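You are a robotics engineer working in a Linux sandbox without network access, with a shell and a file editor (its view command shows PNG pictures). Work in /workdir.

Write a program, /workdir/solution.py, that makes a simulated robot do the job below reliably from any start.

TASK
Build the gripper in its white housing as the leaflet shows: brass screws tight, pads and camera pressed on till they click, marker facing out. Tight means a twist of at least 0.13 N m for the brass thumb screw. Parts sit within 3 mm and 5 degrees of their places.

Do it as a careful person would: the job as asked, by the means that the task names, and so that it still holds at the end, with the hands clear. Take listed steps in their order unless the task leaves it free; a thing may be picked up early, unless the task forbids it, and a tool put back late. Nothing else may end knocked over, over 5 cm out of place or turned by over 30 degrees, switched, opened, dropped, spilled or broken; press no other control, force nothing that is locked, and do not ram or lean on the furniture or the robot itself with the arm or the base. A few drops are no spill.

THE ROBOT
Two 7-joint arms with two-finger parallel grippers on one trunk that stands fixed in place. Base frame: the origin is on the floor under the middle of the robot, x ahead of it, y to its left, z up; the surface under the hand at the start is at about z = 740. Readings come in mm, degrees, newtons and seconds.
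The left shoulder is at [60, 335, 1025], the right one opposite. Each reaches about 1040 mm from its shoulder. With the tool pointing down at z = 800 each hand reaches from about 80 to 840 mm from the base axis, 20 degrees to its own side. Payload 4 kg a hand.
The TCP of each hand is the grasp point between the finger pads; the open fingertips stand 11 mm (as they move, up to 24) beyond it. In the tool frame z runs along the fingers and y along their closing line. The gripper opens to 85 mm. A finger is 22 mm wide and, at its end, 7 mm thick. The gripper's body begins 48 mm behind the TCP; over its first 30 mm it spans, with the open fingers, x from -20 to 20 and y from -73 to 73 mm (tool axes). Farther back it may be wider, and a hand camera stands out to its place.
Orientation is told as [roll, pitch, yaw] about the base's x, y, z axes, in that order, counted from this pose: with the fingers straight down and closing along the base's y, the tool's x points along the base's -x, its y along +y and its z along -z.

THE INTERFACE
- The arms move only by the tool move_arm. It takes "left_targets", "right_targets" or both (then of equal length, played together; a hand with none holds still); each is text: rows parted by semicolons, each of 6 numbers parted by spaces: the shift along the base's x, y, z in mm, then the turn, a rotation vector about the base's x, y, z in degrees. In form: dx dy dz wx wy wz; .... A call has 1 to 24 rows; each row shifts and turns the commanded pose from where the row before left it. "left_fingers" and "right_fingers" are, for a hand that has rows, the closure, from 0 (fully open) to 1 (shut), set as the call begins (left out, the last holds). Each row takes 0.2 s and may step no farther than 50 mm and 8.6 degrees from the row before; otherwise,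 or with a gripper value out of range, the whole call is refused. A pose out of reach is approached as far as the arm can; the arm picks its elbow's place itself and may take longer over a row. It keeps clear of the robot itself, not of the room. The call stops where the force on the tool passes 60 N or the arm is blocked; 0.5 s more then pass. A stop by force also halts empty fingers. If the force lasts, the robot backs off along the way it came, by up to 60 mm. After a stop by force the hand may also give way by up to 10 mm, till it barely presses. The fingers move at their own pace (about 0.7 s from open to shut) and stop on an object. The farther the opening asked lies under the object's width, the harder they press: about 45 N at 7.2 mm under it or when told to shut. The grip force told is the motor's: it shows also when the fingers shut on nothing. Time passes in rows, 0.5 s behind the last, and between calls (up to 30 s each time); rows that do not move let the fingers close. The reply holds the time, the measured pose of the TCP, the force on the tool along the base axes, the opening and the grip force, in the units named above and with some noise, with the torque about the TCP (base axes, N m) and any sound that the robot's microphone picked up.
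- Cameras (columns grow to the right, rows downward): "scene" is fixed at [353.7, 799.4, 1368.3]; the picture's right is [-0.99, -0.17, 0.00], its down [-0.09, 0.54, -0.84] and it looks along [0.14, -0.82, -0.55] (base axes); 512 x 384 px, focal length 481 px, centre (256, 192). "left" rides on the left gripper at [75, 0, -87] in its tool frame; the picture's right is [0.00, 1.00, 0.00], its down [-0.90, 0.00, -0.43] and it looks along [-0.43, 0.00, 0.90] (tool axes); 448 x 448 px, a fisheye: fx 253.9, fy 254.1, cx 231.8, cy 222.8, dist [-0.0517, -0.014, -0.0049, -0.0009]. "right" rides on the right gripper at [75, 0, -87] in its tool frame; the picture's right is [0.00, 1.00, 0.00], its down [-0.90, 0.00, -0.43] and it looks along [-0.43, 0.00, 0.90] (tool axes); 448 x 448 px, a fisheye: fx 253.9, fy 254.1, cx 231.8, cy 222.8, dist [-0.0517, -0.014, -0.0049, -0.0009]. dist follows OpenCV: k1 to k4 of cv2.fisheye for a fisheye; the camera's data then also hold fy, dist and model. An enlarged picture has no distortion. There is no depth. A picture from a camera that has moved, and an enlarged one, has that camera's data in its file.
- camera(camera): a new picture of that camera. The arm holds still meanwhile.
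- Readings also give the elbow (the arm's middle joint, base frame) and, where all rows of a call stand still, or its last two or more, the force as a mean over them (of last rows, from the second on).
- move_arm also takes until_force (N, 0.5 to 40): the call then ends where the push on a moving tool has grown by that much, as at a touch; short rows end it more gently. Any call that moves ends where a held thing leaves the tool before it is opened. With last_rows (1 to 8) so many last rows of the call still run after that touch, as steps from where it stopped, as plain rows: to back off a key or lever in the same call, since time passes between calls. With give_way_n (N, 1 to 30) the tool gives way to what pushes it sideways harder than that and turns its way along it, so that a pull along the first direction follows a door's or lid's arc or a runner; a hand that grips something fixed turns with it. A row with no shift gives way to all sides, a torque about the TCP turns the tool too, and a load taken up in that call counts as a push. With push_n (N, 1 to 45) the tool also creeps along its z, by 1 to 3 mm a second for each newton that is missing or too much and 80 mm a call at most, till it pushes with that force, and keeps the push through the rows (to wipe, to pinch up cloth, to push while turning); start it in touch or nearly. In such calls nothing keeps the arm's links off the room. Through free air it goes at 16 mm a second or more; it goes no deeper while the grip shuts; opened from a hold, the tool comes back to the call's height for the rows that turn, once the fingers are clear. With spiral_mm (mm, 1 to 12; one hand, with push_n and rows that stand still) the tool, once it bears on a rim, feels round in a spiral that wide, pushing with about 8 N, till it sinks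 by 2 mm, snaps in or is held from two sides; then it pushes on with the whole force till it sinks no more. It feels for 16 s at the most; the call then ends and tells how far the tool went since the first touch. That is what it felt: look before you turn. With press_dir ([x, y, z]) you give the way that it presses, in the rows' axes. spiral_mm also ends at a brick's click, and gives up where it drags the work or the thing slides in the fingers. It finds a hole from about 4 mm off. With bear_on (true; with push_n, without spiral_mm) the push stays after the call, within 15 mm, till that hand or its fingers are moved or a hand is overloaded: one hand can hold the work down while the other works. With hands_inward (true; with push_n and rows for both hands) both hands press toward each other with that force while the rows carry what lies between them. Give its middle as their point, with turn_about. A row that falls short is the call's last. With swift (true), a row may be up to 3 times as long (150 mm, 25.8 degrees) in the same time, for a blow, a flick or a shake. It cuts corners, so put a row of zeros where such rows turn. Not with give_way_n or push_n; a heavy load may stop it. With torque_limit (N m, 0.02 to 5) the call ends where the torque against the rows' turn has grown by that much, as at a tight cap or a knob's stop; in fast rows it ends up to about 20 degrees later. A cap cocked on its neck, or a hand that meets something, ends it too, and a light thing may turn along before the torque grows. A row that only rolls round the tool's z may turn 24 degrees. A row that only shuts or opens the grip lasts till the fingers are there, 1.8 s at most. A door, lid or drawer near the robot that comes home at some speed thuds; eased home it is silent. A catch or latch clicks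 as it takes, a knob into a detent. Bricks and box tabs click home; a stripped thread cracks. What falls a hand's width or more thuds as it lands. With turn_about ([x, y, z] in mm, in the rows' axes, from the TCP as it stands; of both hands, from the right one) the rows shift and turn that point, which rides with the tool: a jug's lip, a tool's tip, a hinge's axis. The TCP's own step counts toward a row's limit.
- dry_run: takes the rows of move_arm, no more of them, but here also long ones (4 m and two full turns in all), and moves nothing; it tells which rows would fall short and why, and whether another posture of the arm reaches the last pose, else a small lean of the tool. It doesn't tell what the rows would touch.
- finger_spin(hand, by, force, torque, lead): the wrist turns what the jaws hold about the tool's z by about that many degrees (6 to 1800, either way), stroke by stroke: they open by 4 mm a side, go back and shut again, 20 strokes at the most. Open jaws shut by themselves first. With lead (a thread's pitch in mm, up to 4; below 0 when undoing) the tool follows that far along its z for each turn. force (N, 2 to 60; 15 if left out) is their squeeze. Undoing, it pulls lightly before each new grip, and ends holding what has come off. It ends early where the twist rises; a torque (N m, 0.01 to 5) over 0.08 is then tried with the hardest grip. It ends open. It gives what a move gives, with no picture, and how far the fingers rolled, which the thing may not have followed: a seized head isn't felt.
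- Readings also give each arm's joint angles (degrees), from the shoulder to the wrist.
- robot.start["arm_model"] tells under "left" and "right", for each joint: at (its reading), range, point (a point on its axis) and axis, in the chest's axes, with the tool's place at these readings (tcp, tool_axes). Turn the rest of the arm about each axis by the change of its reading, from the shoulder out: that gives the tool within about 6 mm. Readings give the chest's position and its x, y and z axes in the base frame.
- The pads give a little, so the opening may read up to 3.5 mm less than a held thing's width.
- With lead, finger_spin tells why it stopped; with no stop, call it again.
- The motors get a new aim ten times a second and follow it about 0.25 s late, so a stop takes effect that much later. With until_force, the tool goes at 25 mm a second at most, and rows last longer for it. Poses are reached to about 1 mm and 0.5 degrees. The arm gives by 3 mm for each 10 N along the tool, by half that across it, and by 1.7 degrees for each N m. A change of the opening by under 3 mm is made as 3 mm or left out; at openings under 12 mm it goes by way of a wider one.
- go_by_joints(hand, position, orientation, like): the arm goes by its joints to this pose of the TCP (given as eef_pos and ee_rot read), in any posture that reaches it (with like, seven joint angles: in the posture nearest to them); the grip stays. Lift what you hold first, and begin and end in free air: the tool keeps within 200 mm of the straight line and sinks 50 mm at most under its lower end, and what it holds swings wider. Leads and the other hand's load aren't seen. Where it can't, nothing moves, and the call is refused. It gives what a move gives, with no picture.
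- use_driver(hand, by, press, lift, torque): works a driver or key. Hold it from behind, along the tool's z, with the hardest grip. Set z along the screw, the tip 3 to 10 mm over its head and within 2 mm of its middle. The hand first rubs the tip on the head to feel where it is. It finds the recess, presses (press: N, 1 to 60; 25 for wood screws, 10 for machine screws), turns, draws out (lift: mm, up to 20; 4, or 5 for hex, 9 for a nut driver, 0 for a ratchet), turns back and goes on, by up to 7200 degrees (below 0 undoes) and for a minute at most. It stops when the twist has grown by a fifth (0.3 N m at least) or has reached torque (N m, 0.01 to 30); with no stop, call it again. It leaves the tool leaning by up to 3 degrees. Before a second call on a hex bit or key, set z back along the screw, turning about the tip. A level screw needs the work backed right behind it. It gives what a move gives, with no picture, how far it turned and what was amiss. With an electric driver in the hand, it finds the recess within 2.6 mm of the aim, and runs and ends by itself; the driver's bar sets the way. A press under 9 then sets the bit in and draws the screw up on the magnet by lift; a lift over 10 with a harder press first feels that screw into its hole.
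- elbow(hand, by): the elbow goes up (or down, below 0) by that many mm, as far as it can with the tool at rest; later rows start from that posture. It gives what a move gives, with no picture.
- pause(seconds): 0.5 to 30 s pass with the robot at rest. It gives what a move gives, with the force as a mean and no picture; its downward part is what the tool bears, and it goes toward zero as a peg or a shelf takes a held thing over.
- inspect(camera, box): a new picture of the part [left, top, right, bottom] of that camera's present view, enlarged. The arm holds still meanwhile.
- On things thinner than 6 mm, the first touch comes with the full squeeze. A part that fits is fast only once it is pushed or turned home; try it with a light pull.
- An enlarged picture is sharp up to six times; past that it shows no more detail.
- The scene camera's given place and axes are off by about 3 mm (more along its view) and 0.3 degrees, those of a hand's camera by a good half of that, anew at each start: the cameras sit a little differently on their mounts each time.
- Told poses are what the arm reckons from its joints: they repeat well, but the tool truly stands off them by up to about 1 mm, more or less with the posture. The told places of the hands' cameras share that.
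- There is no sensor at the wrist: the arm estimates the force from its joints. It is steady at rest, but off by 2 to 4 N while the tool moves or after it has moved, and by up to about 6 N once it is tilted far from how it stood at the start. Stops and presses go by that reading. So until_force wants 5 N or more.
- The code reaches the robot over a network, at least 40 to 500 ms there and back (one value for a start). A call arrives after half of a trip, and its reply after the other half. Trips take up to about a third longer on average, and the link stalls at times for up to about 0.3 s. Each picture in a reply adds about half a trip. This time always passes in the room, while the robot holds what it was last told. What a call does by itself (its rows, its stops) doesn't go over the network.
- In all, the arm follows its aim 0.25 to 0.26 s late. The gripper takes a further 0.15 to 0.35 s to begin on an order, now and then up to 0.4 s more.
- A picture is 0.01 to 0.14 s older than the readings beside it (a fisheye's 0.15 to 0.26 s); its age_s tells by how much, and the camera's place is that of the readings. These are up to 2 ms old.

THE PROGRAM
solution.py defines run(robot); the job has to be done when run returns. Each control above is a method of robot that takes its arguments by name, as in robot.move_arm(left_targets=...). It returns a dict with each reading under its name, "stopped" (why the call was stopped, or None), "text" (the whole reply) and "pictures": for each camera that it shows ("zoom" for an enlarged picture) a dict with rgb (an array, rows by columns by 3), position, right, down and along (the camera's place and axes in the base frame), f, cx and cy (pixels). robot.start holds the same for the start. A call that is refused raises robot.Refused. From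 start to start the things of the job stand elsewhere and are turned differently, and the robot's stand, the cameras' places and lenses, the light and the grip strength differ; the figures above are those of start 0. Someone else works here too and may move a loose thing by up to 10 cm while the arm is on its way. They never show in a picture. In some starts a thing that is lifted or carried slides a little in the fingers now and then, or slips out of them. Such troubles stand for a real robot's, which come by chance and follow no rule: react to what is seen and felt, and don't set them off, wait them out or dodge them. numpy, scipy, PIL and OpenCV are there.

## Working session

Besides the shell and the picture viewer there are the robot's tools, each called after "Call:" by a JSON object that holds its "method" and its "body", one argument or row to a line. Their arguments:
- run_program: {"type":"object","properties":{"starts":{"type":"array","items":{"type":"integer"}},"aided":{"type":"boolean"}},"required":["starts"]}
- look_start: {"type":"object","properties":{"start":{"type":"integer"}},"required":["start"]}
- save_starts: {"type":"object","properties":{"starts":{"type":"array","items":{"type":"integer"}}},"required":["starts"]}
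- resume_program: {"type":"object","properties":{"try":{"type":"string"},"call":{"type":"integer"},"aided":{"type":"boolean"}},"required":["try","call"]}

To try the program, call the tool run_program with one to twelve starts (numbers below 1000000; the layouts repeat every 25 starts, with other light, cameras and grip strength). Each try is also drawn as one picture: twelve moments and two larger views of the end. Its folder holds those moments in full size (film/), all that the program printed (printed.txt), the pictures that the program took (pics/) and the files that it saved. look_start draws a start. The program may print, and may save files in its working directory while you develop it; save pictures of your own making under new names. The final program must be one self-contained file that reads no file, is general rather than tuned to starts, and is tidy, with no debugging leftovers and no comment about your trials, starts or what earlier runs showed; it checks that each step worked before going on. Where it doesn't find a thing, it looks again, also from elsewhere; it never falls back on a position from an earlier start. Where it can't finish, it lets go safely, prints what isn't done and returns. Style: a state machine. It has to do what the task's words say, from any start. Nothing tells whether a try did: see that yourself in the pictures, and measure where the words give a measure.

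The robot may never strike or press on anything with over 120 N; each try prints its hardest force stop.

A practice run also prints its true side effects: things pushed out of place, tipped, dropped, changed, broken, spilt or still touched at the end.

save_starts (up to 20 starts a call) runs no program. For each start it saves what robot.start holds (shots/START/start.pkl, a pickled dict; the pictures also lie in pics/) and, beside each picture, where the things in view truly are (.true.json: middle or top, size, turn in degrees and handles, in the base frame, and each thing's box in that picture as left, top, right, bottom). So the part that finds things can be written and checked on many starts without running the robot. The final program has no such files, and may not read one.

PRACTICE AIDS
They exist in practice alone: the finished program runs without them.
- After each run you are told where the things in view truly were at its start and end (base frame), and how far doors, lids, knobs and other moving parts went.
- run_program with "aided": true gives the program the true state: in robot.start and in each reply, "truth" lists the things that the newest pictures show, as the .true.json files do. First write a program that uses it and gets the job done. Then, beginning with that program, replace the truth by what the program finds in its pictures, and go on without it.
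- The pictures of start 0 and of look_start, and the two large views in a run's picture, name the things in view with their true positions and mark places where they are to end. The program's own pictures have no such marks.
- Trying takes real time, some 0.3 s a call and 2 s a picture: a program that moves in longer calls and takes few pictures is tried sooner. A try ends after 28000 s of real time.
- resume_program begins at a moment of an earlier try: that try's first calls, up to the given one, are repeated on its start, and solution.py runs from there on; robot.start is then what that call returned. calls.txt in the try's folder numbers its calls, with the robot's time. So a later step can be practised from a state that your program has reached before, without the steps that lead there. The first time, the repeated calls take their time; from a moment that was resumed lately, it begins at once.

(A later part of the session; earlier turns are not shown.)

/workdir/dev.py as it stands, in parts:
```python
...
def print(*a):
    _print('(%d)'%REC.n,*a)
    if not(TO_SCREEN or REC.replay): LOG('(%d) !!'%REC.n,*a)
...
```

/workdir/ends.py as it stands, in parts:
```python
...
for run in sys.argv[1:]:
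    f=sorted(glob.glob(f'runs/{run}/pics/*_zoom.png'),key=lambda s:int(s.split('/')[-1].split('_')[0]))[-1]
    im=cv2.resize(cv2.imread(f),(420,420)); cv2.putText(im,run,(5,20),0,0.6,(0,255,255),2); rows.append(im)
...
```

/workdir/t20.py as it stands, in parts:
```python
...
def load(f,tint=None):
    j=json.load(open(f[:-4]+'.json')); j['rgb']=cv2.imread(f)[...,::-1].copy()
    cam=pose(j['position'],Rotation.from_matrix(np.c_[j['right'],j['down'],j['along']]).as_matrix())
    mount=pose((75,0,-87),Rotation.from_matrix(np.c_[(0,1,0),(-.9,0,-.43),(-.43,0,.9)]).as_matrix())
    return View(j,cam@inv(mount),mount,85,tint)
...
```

View /workdir/runs/047_start204/film.png

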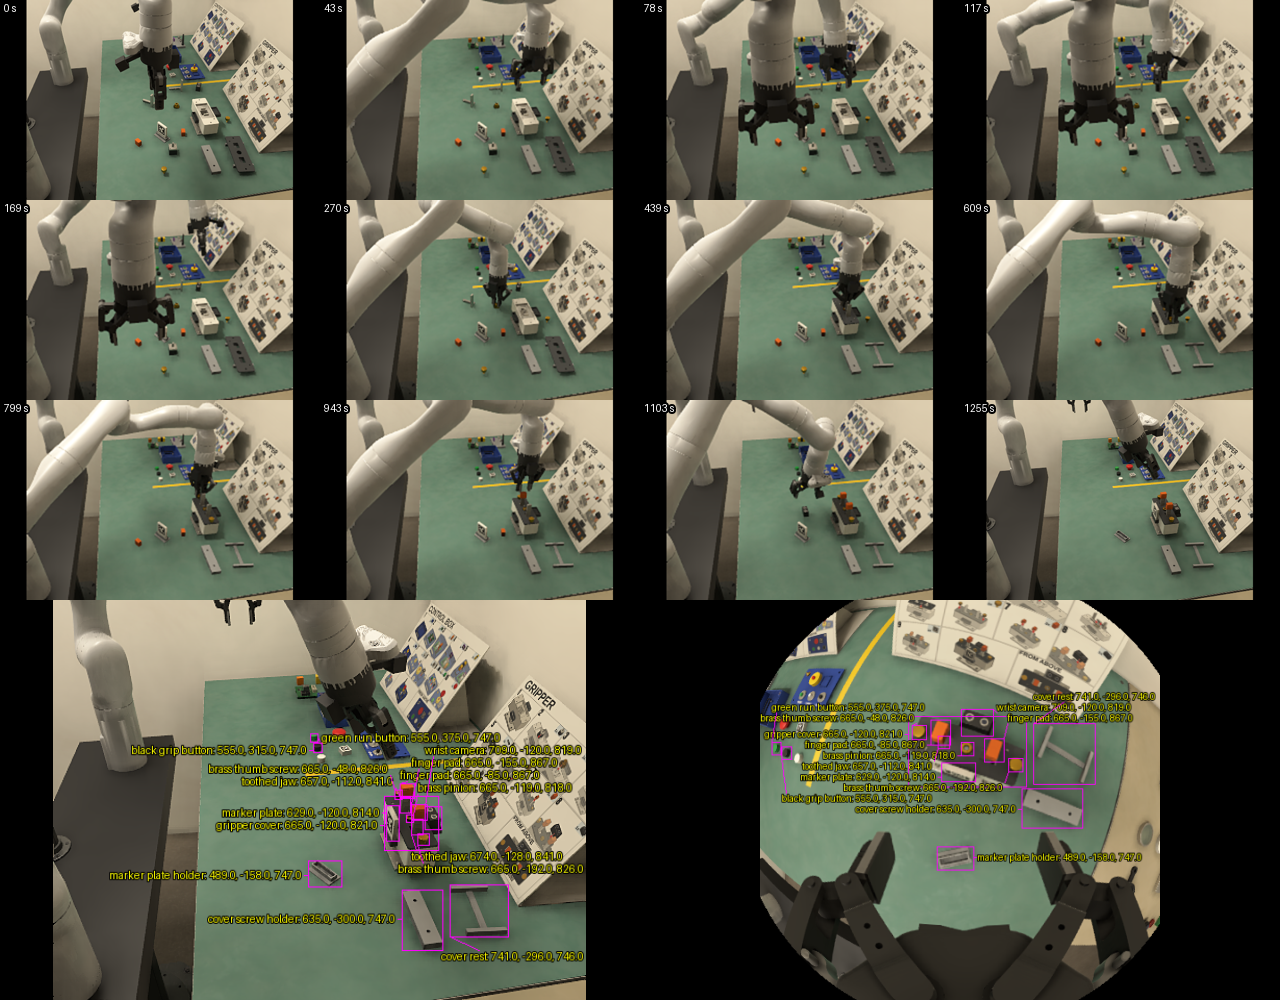

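```bash
cd /workdir && cat > seq.py <<'EOF'
import sys,glob,cv2,numpy as np
run,out=sys.argv[1],sys.argv[2]
F=sorted(glob.glob(f'runs/{run}/pics/*_zoom.png'),key=lambda s:int(s.split('/')[-1].split('_')[0]))
a,b=int(sys.argv[3]),int(sys.argv[4])
F=F[a:b]
T=[]
for f in F:
    im=cv2.imread(f); h,w=im.shape[:2]; s=150/max(h,w); im=cv2.resize(im,(int(w*s),int(h*s)),interpolation=cv2.INTER_AREA)
    t=np.zeros((150,150,3),np.uint8); t[:im.shape[0],:im.shape[1]]=im
    cv2.putText(t,f.split('/')[-1].split('_')[0],(2,14),0,0.45,(0,255,255),1); T.append(t)
while len(T)%10: T.append(np.zeros((150,150,3),np.uint8))
cv2.imwrite(out,np.vstack([np.hstack(T[i:i+10]) for i in range(0,len(T),10)]))
EOF
python3 seq.py 047_start202 my/s202.png 20 200; python3 seq.py 047_start204 my/s204.png 20 200; ls runs/045_start151; grep -rh -i "rose to" runs/045_start151/*.txt | cut -c1-500 | head -3
python3 - <<'EOF'
import pickle,glob
for f in sorted(glob.glob('/workdir/runs/045_start*/rec.pkl'))[:6]:
    R=pickle.load(open(f,'rb'))
    for c in R[1]:
        if c[0]=='finger_spin':
            print(f.split('/')[-2],c[1],[l for l in c[2]['text'].splitlines() if 'twist' in l or 'rolled' in l][:2])
EOF
```

```text
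calls.txt
film
film.png
log.txt
ov
pics
printed.txt
rec.pkl
snaps.pkl
solution.py
   [318] finger {'hand': 'left', 'by': 40, 'force': 60, 'torque': 0.14} [615.7, 101.8, 854.4] [-0.4, -1.6, -0.5] 27.6 fingers rolled: 0.0 | strokes: 2 | stopped: the twist at the wrist rose to the torque asked for
   [404] finger {'hand': 'left', 'by': 40, 'force': 60, 'torque': 0.14} [615.5, -41.8, 854.9] [-1.4, -0.6, -1.3] 26.4 fingers rolled: 0.0 | strokes: 2 | stopped: the twist at the wrist rose to the torque asked for
045_start101 {'hand': 'left', 'by': 40, 'force': 60, 'torque': 0.14} ['fingers rolled: 2.0', 'stopped: the twist at the wrist rose to the torque asked for']
045_start101 {'hand': 'left', 'by': 40, 'force': 60, 'torque': 0.14} ['fingers rolled: 2.0', 'stopped: the twist at the wrist rose to the torque asked for']
045_start114 {'hand': 'right', 'by': 40, 'force': 60, 'torque': 0.14} ['fingers rolled: 2.0', 'stopped: the twist at the wrist rose to the torque asked for']
045_start114 {'hand': 'right', 'by': 40, 'force': 60, 'torque': 0.14} ['fingers rolled: 2.0', 'stopped: the twist at the wrist rose to the torque asked for']
045_start146 {'hand': 'right', 'by': 40, 'force': 60, 'torque': 0.14} ['fingers rolled: 2.0', 'stopped: the twist at the wrist rose to the torque asked for']
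045_start146 {'hand': 'right', 'by': 40, 'force': 60, 'torque': 0.14} ['fingers rolled: 2.0', 'stopped: the twist at the wrist rose to the torque asked for']
045_start151 {'hand': 'left', 'by': 40, 'force': 60, 'torque': 0.14} ['fingers rolled: 0.0', 'stopped: the twist at the wrist rose to the torque asked for']
045_start151 {'hand': 'left', 'by': 40, 'force': 60, 'torque': 0.14} ['fingers rolled: 0.0', 'stopped: the twist at the wrist rose to the torque asked for']
045_start152 {'hand': 'right', 'by': 40, 'force': 60, 'torque': 0.14} ['fingers rolled: 2.0', 'stopped: the twist at the wrist rose to the torque asked for']
045_start152 {'hand': 'right', 'by': 40, 'force': 60, 'torque': 0.14} ['fingers rolled: 2.0', 'stopped: the twist at the wrist rose to the torque asked for']
045_start158 {'hand': 'left', 'by': 40, 'force': 60, 'torque': 0.14} ['fingers rolled: 2.0', 'stopped: the twist at the wrist rose to the torque asked for']
045_start158 {'hand': 'left', 'by': 40, 'force': 60, 'torque': 0.14} ['fingers rolled: 2.0', 'stopped: the twist at the wrist rose to the torque asked for']
```

View /workdir/my/s202.png

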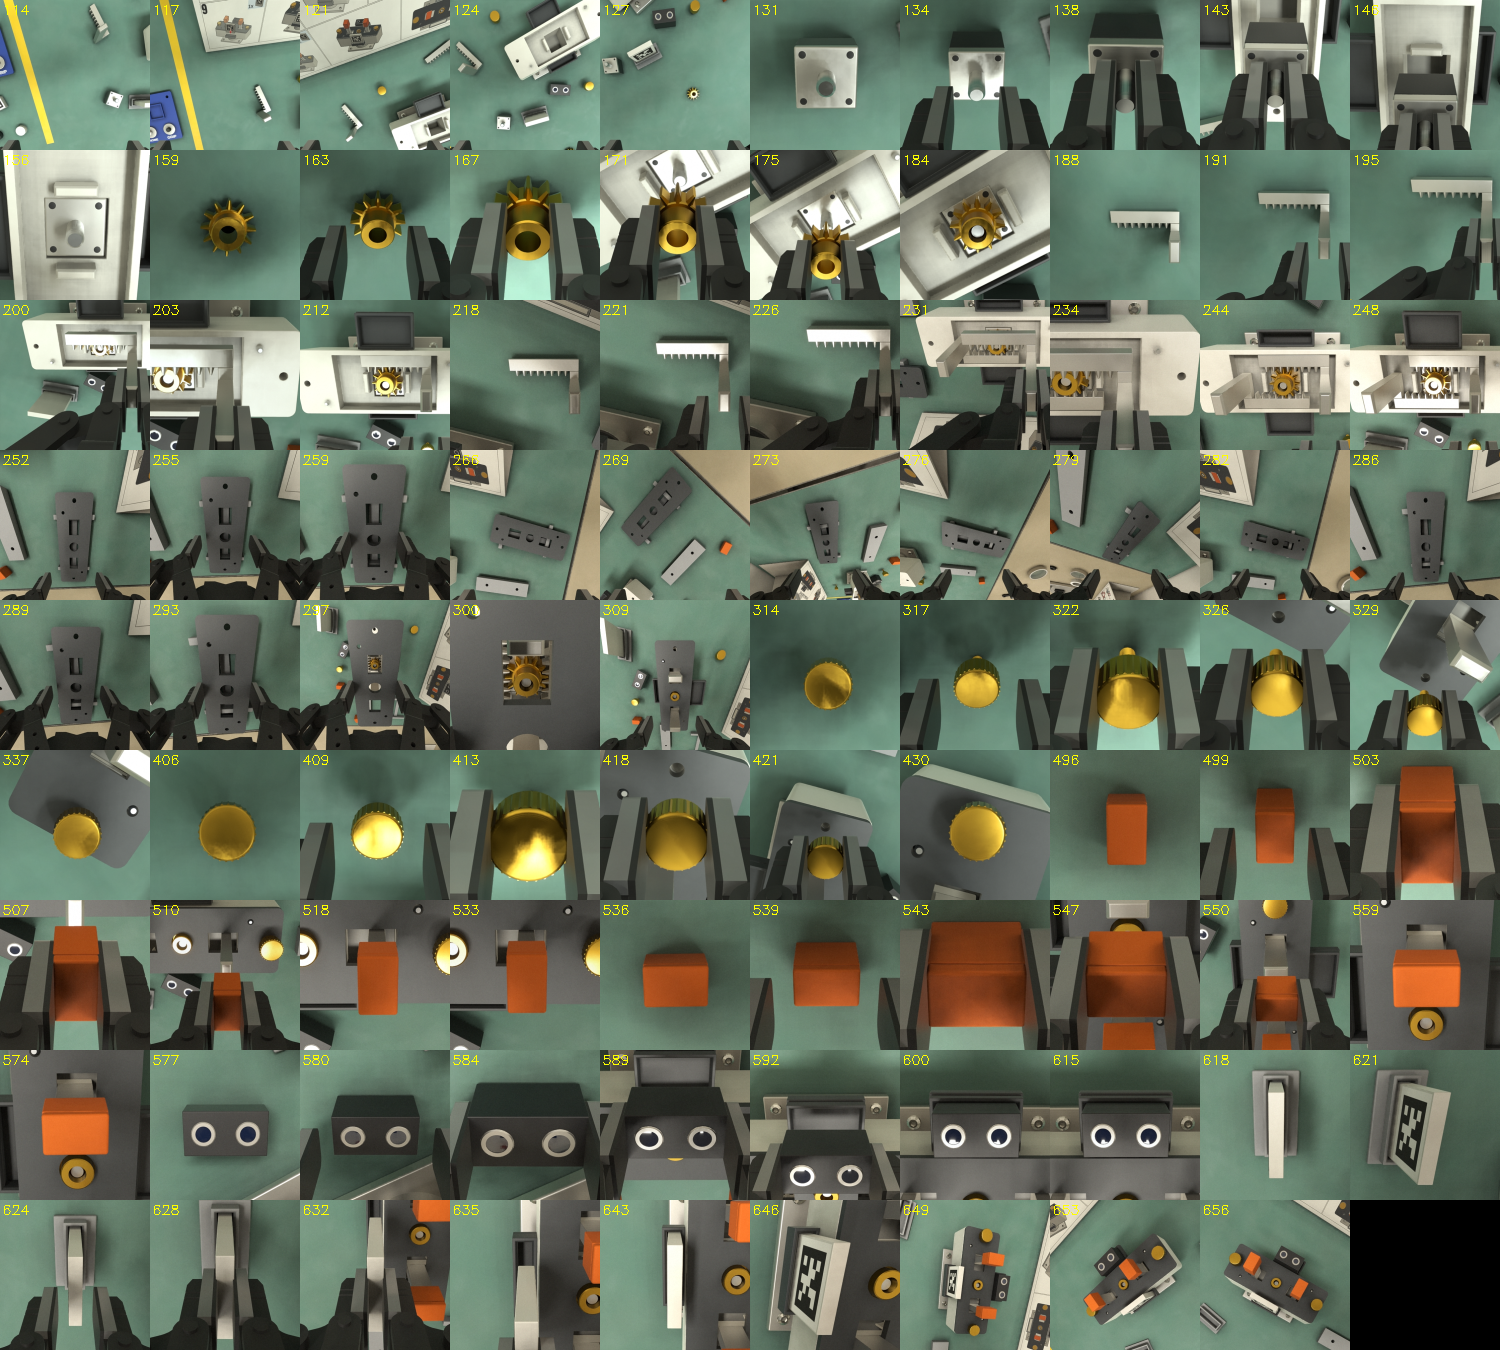

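View /workdir/my/s204.png

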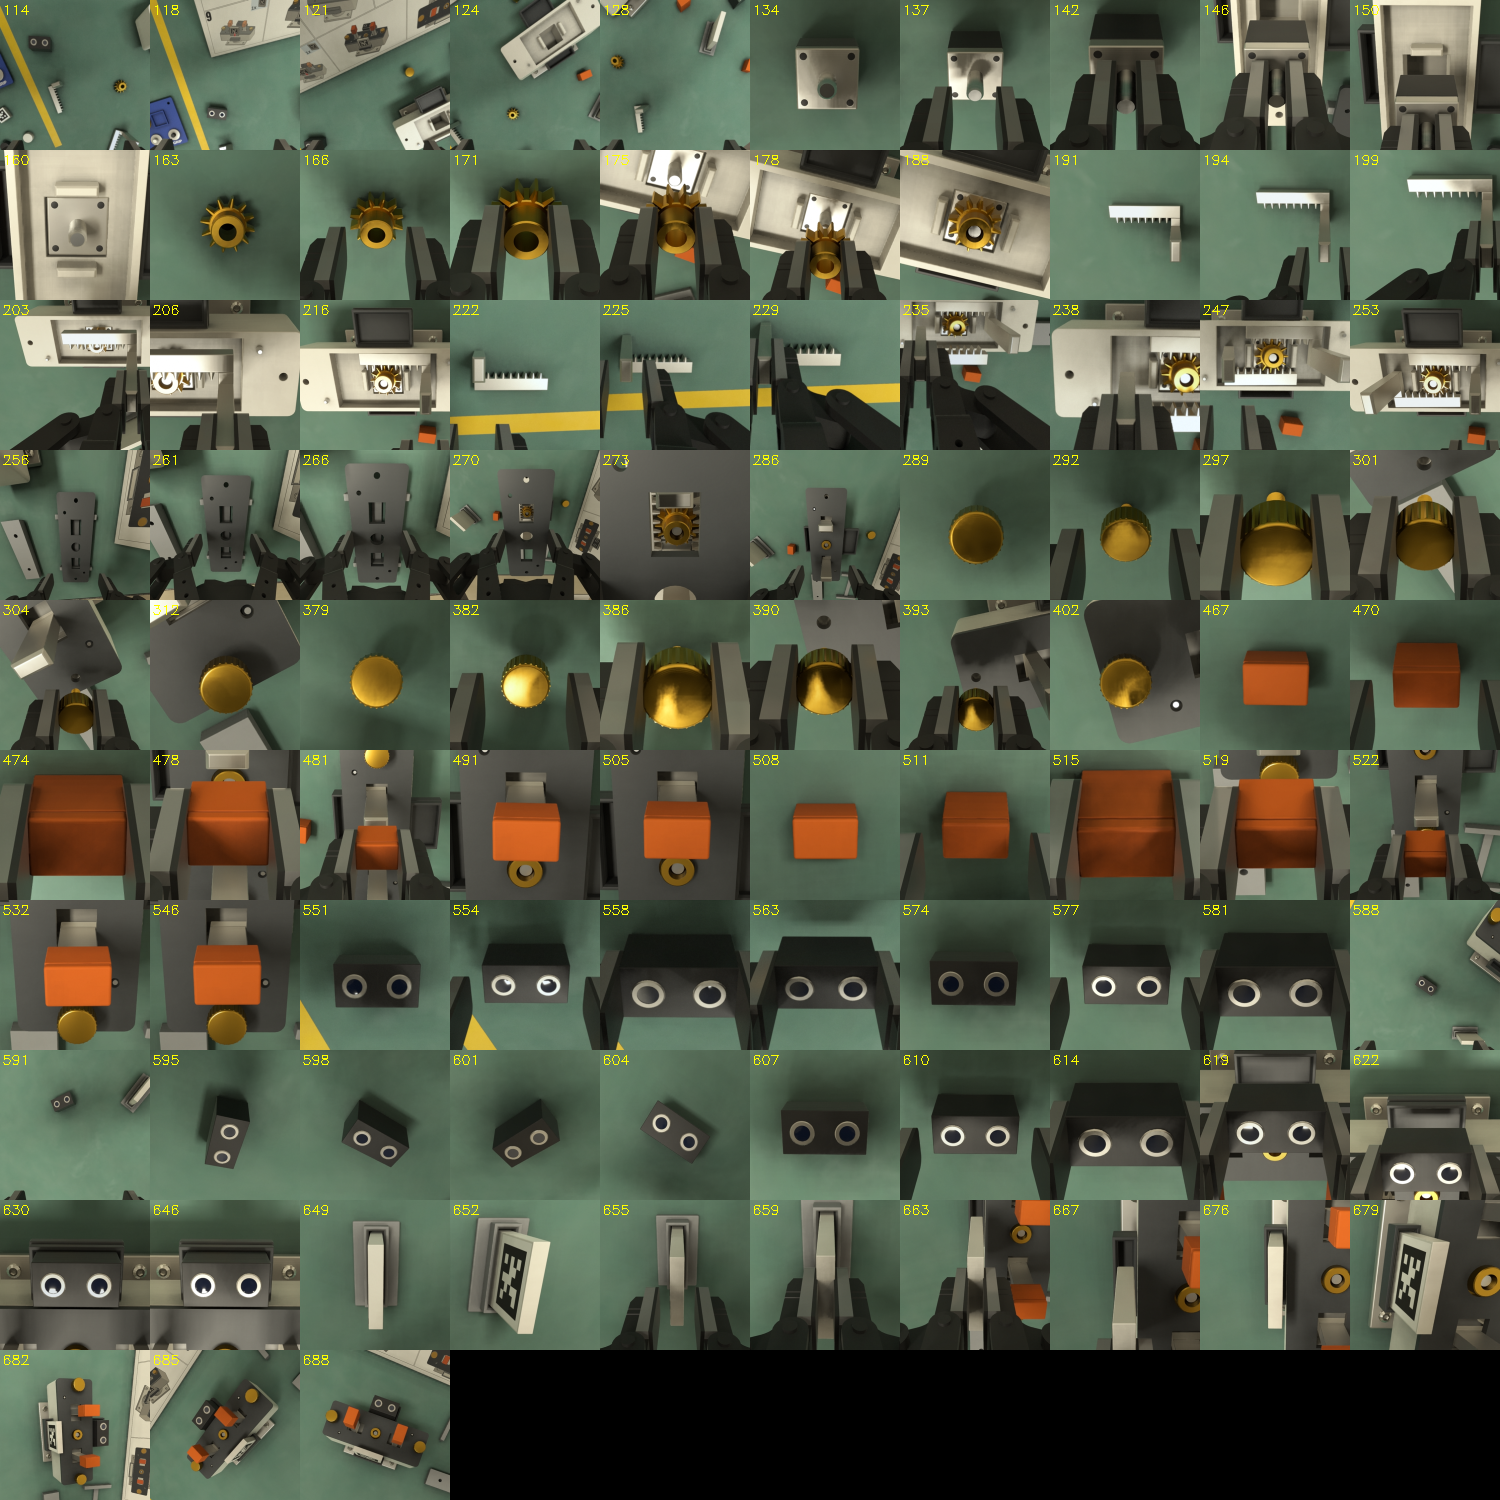

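Call:
{"method": "run_program", "body": {
  "starts": [212,213,214,215,216,217],
  "aided": false
}}

```text
start 212: the program ran to its end; ended at 1338 s after 673 calls; force stops 0; side effects: none; picture: runs/049_start212/film.png
truly, at the start (base frame, mm): gripper motor middle [570.0, 280.0, 764.0], turned 83.0 degrees; brass pinion middle [647.0, 293.0, 750.0], turned 53.0 degrees; toothed jaw middle [409.0, 232.0, 773.0], turned 168.0 degrees; toothed jaw middle [542.0, 190.0, 773.0], turned -107.0 degrees; gripper cover middle [710.0, -193.0, 754.0], turned -103.0 degrees; marker plate middle [442.0, 18.0, 774.0], turned -85.0 degrees; finger pad middle [311.0, -86.0, 751.0], turned 41.0 degrees; finger pad middle [346.0, -26.0, 751.0], turned 53.0 degrees; brass thumb screw middle [720.0, 25.0, 753.0], turned -36.0 degrees; brass thumb screw middle [540.0, -259.0, 753.0], turned 90.0 degrees; wrist camera middle [706.0, -66.0, 753.0], turned -127.0 degrees; cover screw holder middle [585.0, -150.0, 747.0], turned -90.0 degrees; black ring light middle [470.0, -437.0, 747.0], turned -90.0 degrees; cover rest middle [710.0, -193.0, 746.0], turned -103.0 degrees; glass window middle [610.0, -430.0, 747.0], turned -90.0 degrees; white home button middle [505.0, 405.0, 747.0], turned -90.0 degrees
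truly, at the end (base frame, mm): gripper motor middle [615.0, 30.0, 800.0], turned 0.0 degrees; brass pinion middle [615.0, 30.0, 818.0], turned 31.0 degrees; toothed jaw middle [607.0, 39.0, 841.0], turned 90.0 degrees; toothed jaw middle [624.0, 21.0, 841.0], turned -90.0 degrees; gripper cover middle [615.0, 30.0, 821.0], turned -90.0 degrees; marker plate middle [579.0, 30.0, 814.0], turned -91.0 degrees; finger pad middle [615.0, 66.0, 867.0], turned 90.0 degrees; finger pad middle [615.0, -6.0, 867.0], turned 90.0 degrees; brass thumb screw middle [615.0, 102.0, 826.0], turned -88.0 degrees; brass thumb screw middle [615.0, -42.0, 826.0], turned 109.0 degrees; wrist camera middle [659.0, 30.0, 819.0], turned -90.0 degrees; marker plate holder middle [442.0, 18.0, 747.0], turned -85.0 degrees; blue camera body middle [367.0, -560.0, 761.0], turned -80.0 degrees; black ring light middle [470.0, -437.0, 747.0], turned -90.0 degrees; camera lens middle [365.0, -633.0, 758.0], turned -90.0 degrees; cover screw holder middle [585.0, -150.0, 747.0], turned -90.0 degrees
the left hand stopped: stopped in row 4 (left hand): the held thing left the tool; the commanded pose is now the measured one
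the left hand stopped: stopped in row 4 (left hand): the held thing left the tool; the commanded pose is now the measured one
the left hand stopped: stopped in row 12 (left hand): the held thing left the tool; the commanded pose is now the measured one
the jaw does not go in

start 213: the program ran to its end; ended at 1058 s after 580 calls; force stops 0; side effects: none; picture: runs/049_start213/film.png
truly, at the start (base frame, mm): gripper motor middle [664.0, 162.0, 764.0], turned 82.0 degrees; brass pinion middle [607.0, 117.0, 750.0], turned -170.0 degrees; toothed jaw middle [438.0, -111.0, 773.0], turned 117.0 degrees; toothed jaw middle [719.0, 46.0, 773.0], turned -12.0 degrees; gripper cover middle [654.0, -269.0, 754.0], turned -89.0 degrees; marker plate middle [472.0, -4.0, 774.0], turned -118.0 degrees; finger pad middle [615.0, 50.0, 751.0], turned 115.0 degrees; finger pad middle [691.0, -143.0, 751.0], turned -80.0 degrees; brass thumb screw middle [520.0, 105.0, 753.0], turned -46.0 degrees; brass thumb screw middle [371.0, -210.0, 753.0], turned -23.0 degrees; wrist camera middle [665.0, 240.0, 753.0], turned 21.0 degrees; white home button middle [505.0, 305.0, 747.0], turned -90.0 degrees; cover screw holder middle [585.0, -250.0, 747.0], turned -90.0 degrees; black grip button middle [505.0, 365.0, 747.0], turned -90.0 degrees; marker tile middle [575.0, 335.0, 747.0], turned -78.0 degrees; cover rest middle [654.0, -269.0, 746.0], turned -89.0 degrees
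truly, at the end (base frame, mm): gripper motor middle [615.0, -70.0, 800.0], turned 0.0 degrees; brass pinion middle [615.0, -70.0, 818.0], turned -176.0 degrees; toothed jaw middle [606.0, -61.0, 841.0], turned 90.0 degrees; toothed jaw middle [624.0, -78.0, 841.0], turned -90.0 degrees; gripper cover middle [615.0, -70.0, 821.0], turned -90.0 degrees; marker plate middle [579.0, -70.0, 814.0], turned -89.0 degrees; finger pad middle [615.0, -34.0, 867.0], turned 90.0 degrees; finger pad middle [615.0, -105.0, 867.0], turned -91.0 degrees; brass thumb screw middle [615.0, 2.0, 826.0], turned -73.0 degrees; brass thumb screw middle [615.0, -142.0, 826.0], turned -6.0 degrees; wrist camera middle [659.0, -70.0, 819.0], turned 90.0 degrees; marker plate holder middle [472.0, -4.0, 747.0], turned -118.0 degrees; cover screw holder middle [585.0, -250.0, 747.0], turned -90.0 degrees; green run button middle [505.0, 425.0, 747.0], turned -90.0 degrees; cover rest middle [654.0, -269.0, 746.0], turned -89.0 degrees; black grip button middle [505.0, 365.0, 747.0], turned -90.0 degrees

start 214: the program ran to its end; ended at 1178 s after 575 calls; force stops 0; side effects: none; picture: runs/049_start214/film.png
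truly, at the start (base frame, mm): gripper motor middle [672.0, 112.0, 764.0], turned -68.0 degrees; brass pinion middle [474.0, 83.0, 750.0], turned -20.0 degrees; toothed jaw middle [393.0, 74.0, 773.0], turned 89.0 degrees; toothed jaw middle [726.0, -137.0, 773.0], turned 28.0 degrees; gripper cover middle [673.0, -267.0, 754.0], turned -94.0 degrees; marker plate middle [490.0, 6.0, 774.0], turned -82.0 degrees; finger pad middle [576.0, 25.0, 751.0], turned -122.0 degrees; finger pad middle [497.0, -73.0, 751.0], turned 3.0 degrees; brass thumb screw middle [751.0, -195.0, 753.0], turned -51.0 degrees; brass thumb screw middle [711.0, -52.0, 753.0], turned 156.0 degrees; wrist camera middle [521.0, 162.0, 753.0], turned -63.0 degrees; marker plate holder middle [490.0, 6.0, 747.0], turned -82.0 degrees; cover screw holder middle [585.0, -250.0, 747.0], turned -90.0 degrees; white home button middle [505.0, 305.0, 747.0], turned -90.0 degrees; black grip button middle [505.0, 365.0, 747.0], turned -90.0 degrees; marker tile middle [575.0, 335.0, 747.0], turned -78.0 degrees
truly, at the end (base frame, mm): gripper motor middle [615.0, -70.0, 800.0], turned 180.0 degrees; brass pinion middle [615.0, -70.0, 818.0], turned -60.0 degrees; toothed jaw middle [607.0, -61.0, 841.0], turned 90.0 degrees; toothed jaw middle [624.0, -78.0, 841.0], turned -90.0 degrees; gripper cover middle [615.0, -70.0, 821.0], turned -90.0 degrees; marker plate middle [579.0, -70.0, 814.0], turned -90.0 degrees; finger pad middle [615.0, -34.0, 867.0], turned -90.0 degrees; finger pad middle [615.0, -105.0, 867.0], turned -90.0 degrees; brass thumb screw middle [615.0, -142.0, 826.0], turned -35.0 degrees; brass thumb screw middle [615.0, 2.0, 826.0], turned -172.0 degrees; wrist camera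 middle [659.0, -70.0, 819.0], turned -90.0 degrees; marker plate holder middle [490.0, 6.0, 747.0], turned -82.0 degrees; cover screw holder middle [585.0, -250.0, 747.0], turned -90.0 degrees; green run button middle [505.0, 425.0, 747.0], turned -90.0 degrees; black grip button middle [505.0, 365.0, 747.0], turned -90.0 degrees; cover rest middle [672.0, -267.0, 746.0], turned -94.0 degrees

start 215: the program ran to its end; ended at 1088 s after 572 calls; force stops 0; side effects: none; picture: runs/049_start215/film.png
truly, at the start (base frame, mm): gripper motor middle [509.0, -240.0, 764.0], turned -58.0 degrees; brass pinion middle [394.0, -1.0, 750.0], turned 158.0 degrees; toothed jaw middle [385.0, -102.0, 773.0], turned -143.0 degrees; toothed jaw middle [711.0, 34.0, 773.0], turned 159.0 degrees; gripper cover middle [666.0, -254.0, 754.0], turned -102.0 degrees; marker plate middle [524.0, 6.0, 774.0], turned -63.0 degrees; finger pad middle [324.0, -232.0, 751.0], turned 35.0 degrees; finger pad middle [547.0, 76.0, 751.0], turned 7.0 degrees; brass thumb screw middle [703.0, -35.0, 753.0], turned 38.0 degrees; brass thumb screw middle [498.0, -291.0, 753.0], turned -91.0 degrees; wrist camera middle [634.0, 181.0, 753.0], turned -18.0 degrees; cover screw holder middle [585.0, -250.0, 747.0], turned -90.0 degrees; cover rest middle [666.0, -254.0, 746.0], turned -102.0 degrees; marker plate holder middle [524.0, 6.0, 747.0], turned -63.0 degrees; black ring light middle [470.0, -537.0, 747.0], turned -90.0 degrees; glass window middle [610.0, -530.0, 747.0], turned -90.0 degrees
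truly, at the end (base frame, mm): gripper motor middle [616.0, -69.0, 800.0], turned 0.0 degrees; brass pinion middle [615.0, -70.0, 818.0], turned 149.0 degrees; toothed jaw middle [624.0, -79.0, 841.0], turned -90.0 degrees; toothed jaw middle [607.0, -61.0, 841.0], turned 89.0 degrees; gripper cover middle [615.0, -69.0, 821.0], turned -90.0 degrees; marker plate middle [579.0, -70.0, 814.0], turned -90.0 degrees; finger pad middle [616.0, -34.0, 867.0], turned 90.0 degrees; finger pad middle [615.0, -106.0, 867.0], turned -90.0 degrees; brass thumb screw middle [615.0, -142.0, 826.0], turned 29.0 degrees; brass thumb screw middle [615.0, 2.0, 826.0], turned -69.0 degrees; wrist camera middle [659.0, -70.0, 819.0], turned -90.0 degrees; marker plate holder middle [524.0, 6.0, 747.0], turned -63.0 degrees; cover screw holder middle [585.0, -250.0, 747.0], turned -90.0 degrees; green run button middle [505.0, 425.0, 747.0], turned -90.0 degrees; cover rest middle [666.0, -254.0, 746.0], turned -102.0 degrees; black grip button middle [505.0, 365.0, 747.0], turned -90.0 degrees

start 216: the program ran to its end; ended at 1226 s after 621 calls; force stops 0; side effects: none; picture: runs/049_start216/film.png
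truly, at the start (base frame, mm): gripper motor middle [515.0, -80.0, 764.0], turned -110.0 degrees; brass pinion middle [643.0, 40.0, 750.0], turned 28.0 degrees; toothed jaw middle [701.0, 77.0, 773.0], turned 82.0 degrees; toothed jaw middle [550.0, 115.0, 773.0], turned 93.0 degrees; gripper cover middle [669.0, -283.0, 754.0], turned -86.0 degrees; marker plate middle [473.0, 33.0, 774.0], turned -75.0 degrees; finger pad middle [586.0, 29.0, 751.0], turned 40.0 degrees; finger pad middle [749.0, -255.0, 751.0], turned 47.0 degrees; brass thumb screw middle [459.0, -110.0, 753.0], turned -68.0 degrees; brass thumb screw middle [740.0, -314.0, 753.0], turned -59.0 degrees; wrist camera middle [744.0, -62.0, 753.0], turned -161.0 degrees; marker plate holder middle [473.0, 33.0, 747.0], turned -75.0 degrees; white home button middle [505.0, 305.0, 747.0], turned -90.0 degrees; cover screw holder middle [585.0, -250.0, 747.0], turned -90.0 degrees; black grip button middle [505.0, 365.0, 747.0], turned -90.0 degrees; marker tile middle [575.0, 335.0, 747.0], turned -78.0 degrees
truly, at the end (base frame, mm): gripper motor middle [615.0, -70.0, 800.0], turned -90.0 degrees; brass pinion middle [615.0, -70.0, 818.0], turned 91.0 degrees; toothed jaw middle [623.0, -79.0, 841.0], turned -89.0 degrees; toothed jaw middle [607.0, -61.0, 841.0], turned 90.0 degrees; gripper cover middle [615.0, -70.0, 821.0], turned -90.0 degrees; marker plate middle [579.0, -70.0, 814.0], turned -90.0 degrees; finger pad middle [615.0, -34.0, 867.0], turned -90.0 degrees; finger pad middle [615.0, -106.0, 867.0], turned 91.0 degrees; brass thumb screw middle [615.0, 2.0, 826.0], turned -66.0 degrees; brass thumb screw middle [615.0, -142.0, 826.0], turned -26.0 degrees; wrist camera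 middle [659.0, -70.0, 819.0], turned -90.0 degrees; cover screw holder middle [585.0, -250.0, 747.0], turned -90.0 degrees; marker plate holder middle [473.0, 33.0, 747.0], turned -75.0 degrees; green run button middle [505.0, 425.0, 747.0], turned -90.0 degrees; black grip button middle [505.0, 365.0, 747.0], turned -90.0 degrees; cover rest middle [669.0, -283.0, 746.0], turned -86.0 degrees
the motor has been moved

start 217: the program ran to its end; ended at 1145 s after 603 calls; force stops 0; side effects: none; picture: runs/049_start217/film.png
truly, at the start (base frame, mm): gripper motor middle [771.0, -6.0, 764.0], turned -7.0 degrees; brass pinion middle [714.0, 197.0, 750.0], turned 47.0 degrees; toothed jaw middle [655.0, 111.0, 773.0], turned 43.0 degrees; toothed jaw middle [760.0, 104.0, 773.0], turned 50.0 degrees; gripper cover middle [751.0, -195.0, 754.0], turned -62.0 degrees; marker plate middle [581.0, 87.0, 774.0], turned -86.0 degrees; finger pad middle [503.0, -207.0, 751.0], turned 121.0 degrees; finger pad middle [589.0, -70.0, 751.0], turned -108.0 degrees; brass thumb screw middle [533.0, -80.0, 753.0], turned -97.0 degrees; brass thumb screw middle [579.0, -205.0, 753.0], turned 113.0 degrees; wrist camera middle [494.0, -135.0, 753.0], turned -97.0 degrees; black ring light middle [520.0, -487.0, 747.0], turned -90.0 degrees; marker plate holder middle [581.0, 87.0, 747.0], turned -86.0 degrees; cover screw holder middle [635.0, -200.0, 747.0], turned -90.0 degrees; white home button middle [555.0, 355.0, 747.0], turned -90.0 degrees; glass window middle [660.0, -480.0, 747.0], turned -90.0 degrees
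truly, at the end (base frame, mm): gripper motor middle [665.0, -20.0, 800.0], turned -90.0 degrees; brass pinion middle [665.0, -20.0, 818.0], turned 29.0 degrees; toothed jaw middle [657.0, -11.0, 841.0], turned 90.0 degrees; toothed jaw middle [674.0, -29.0, 841.0], turned -90.0 degrees; gripper cover middle [665.0, -20.0, 821.0], turned 90.0 degrees; marker plate middle [629.0, -20.0, 814.0], turned -90.0 degrees; finger pad middle [665.0, -56.0, 867.0], turned 90.0 degrees; finger pad middle [665.0, 16.0, 867.0], turned -90.0 degrees; brass thumb screw middle [665.0, 52.0, 826.0], turned -133.0 degrees; brass thumb screw middle [665.0, -92.0, 826.0], turned 135.0 degrees; wrist camera middle [709.0, -20.0, 819.0], turned -90.0 degrees; cover screw holder middle [635.0, -200.0, 747.0], turned -90.0 degrees; marker plate holder middle [581.0, 87.0, 747.0], turned -86.0 degrees; green run button middle [555.0, 475.0, 747.0], turned -90.0 degrees; cover rest middle [751.0, -195.0, 746.0], turned -62.0 degrees; black grip button middle [555.0, 415.0, 747.0], turned -90.0 degrees
```

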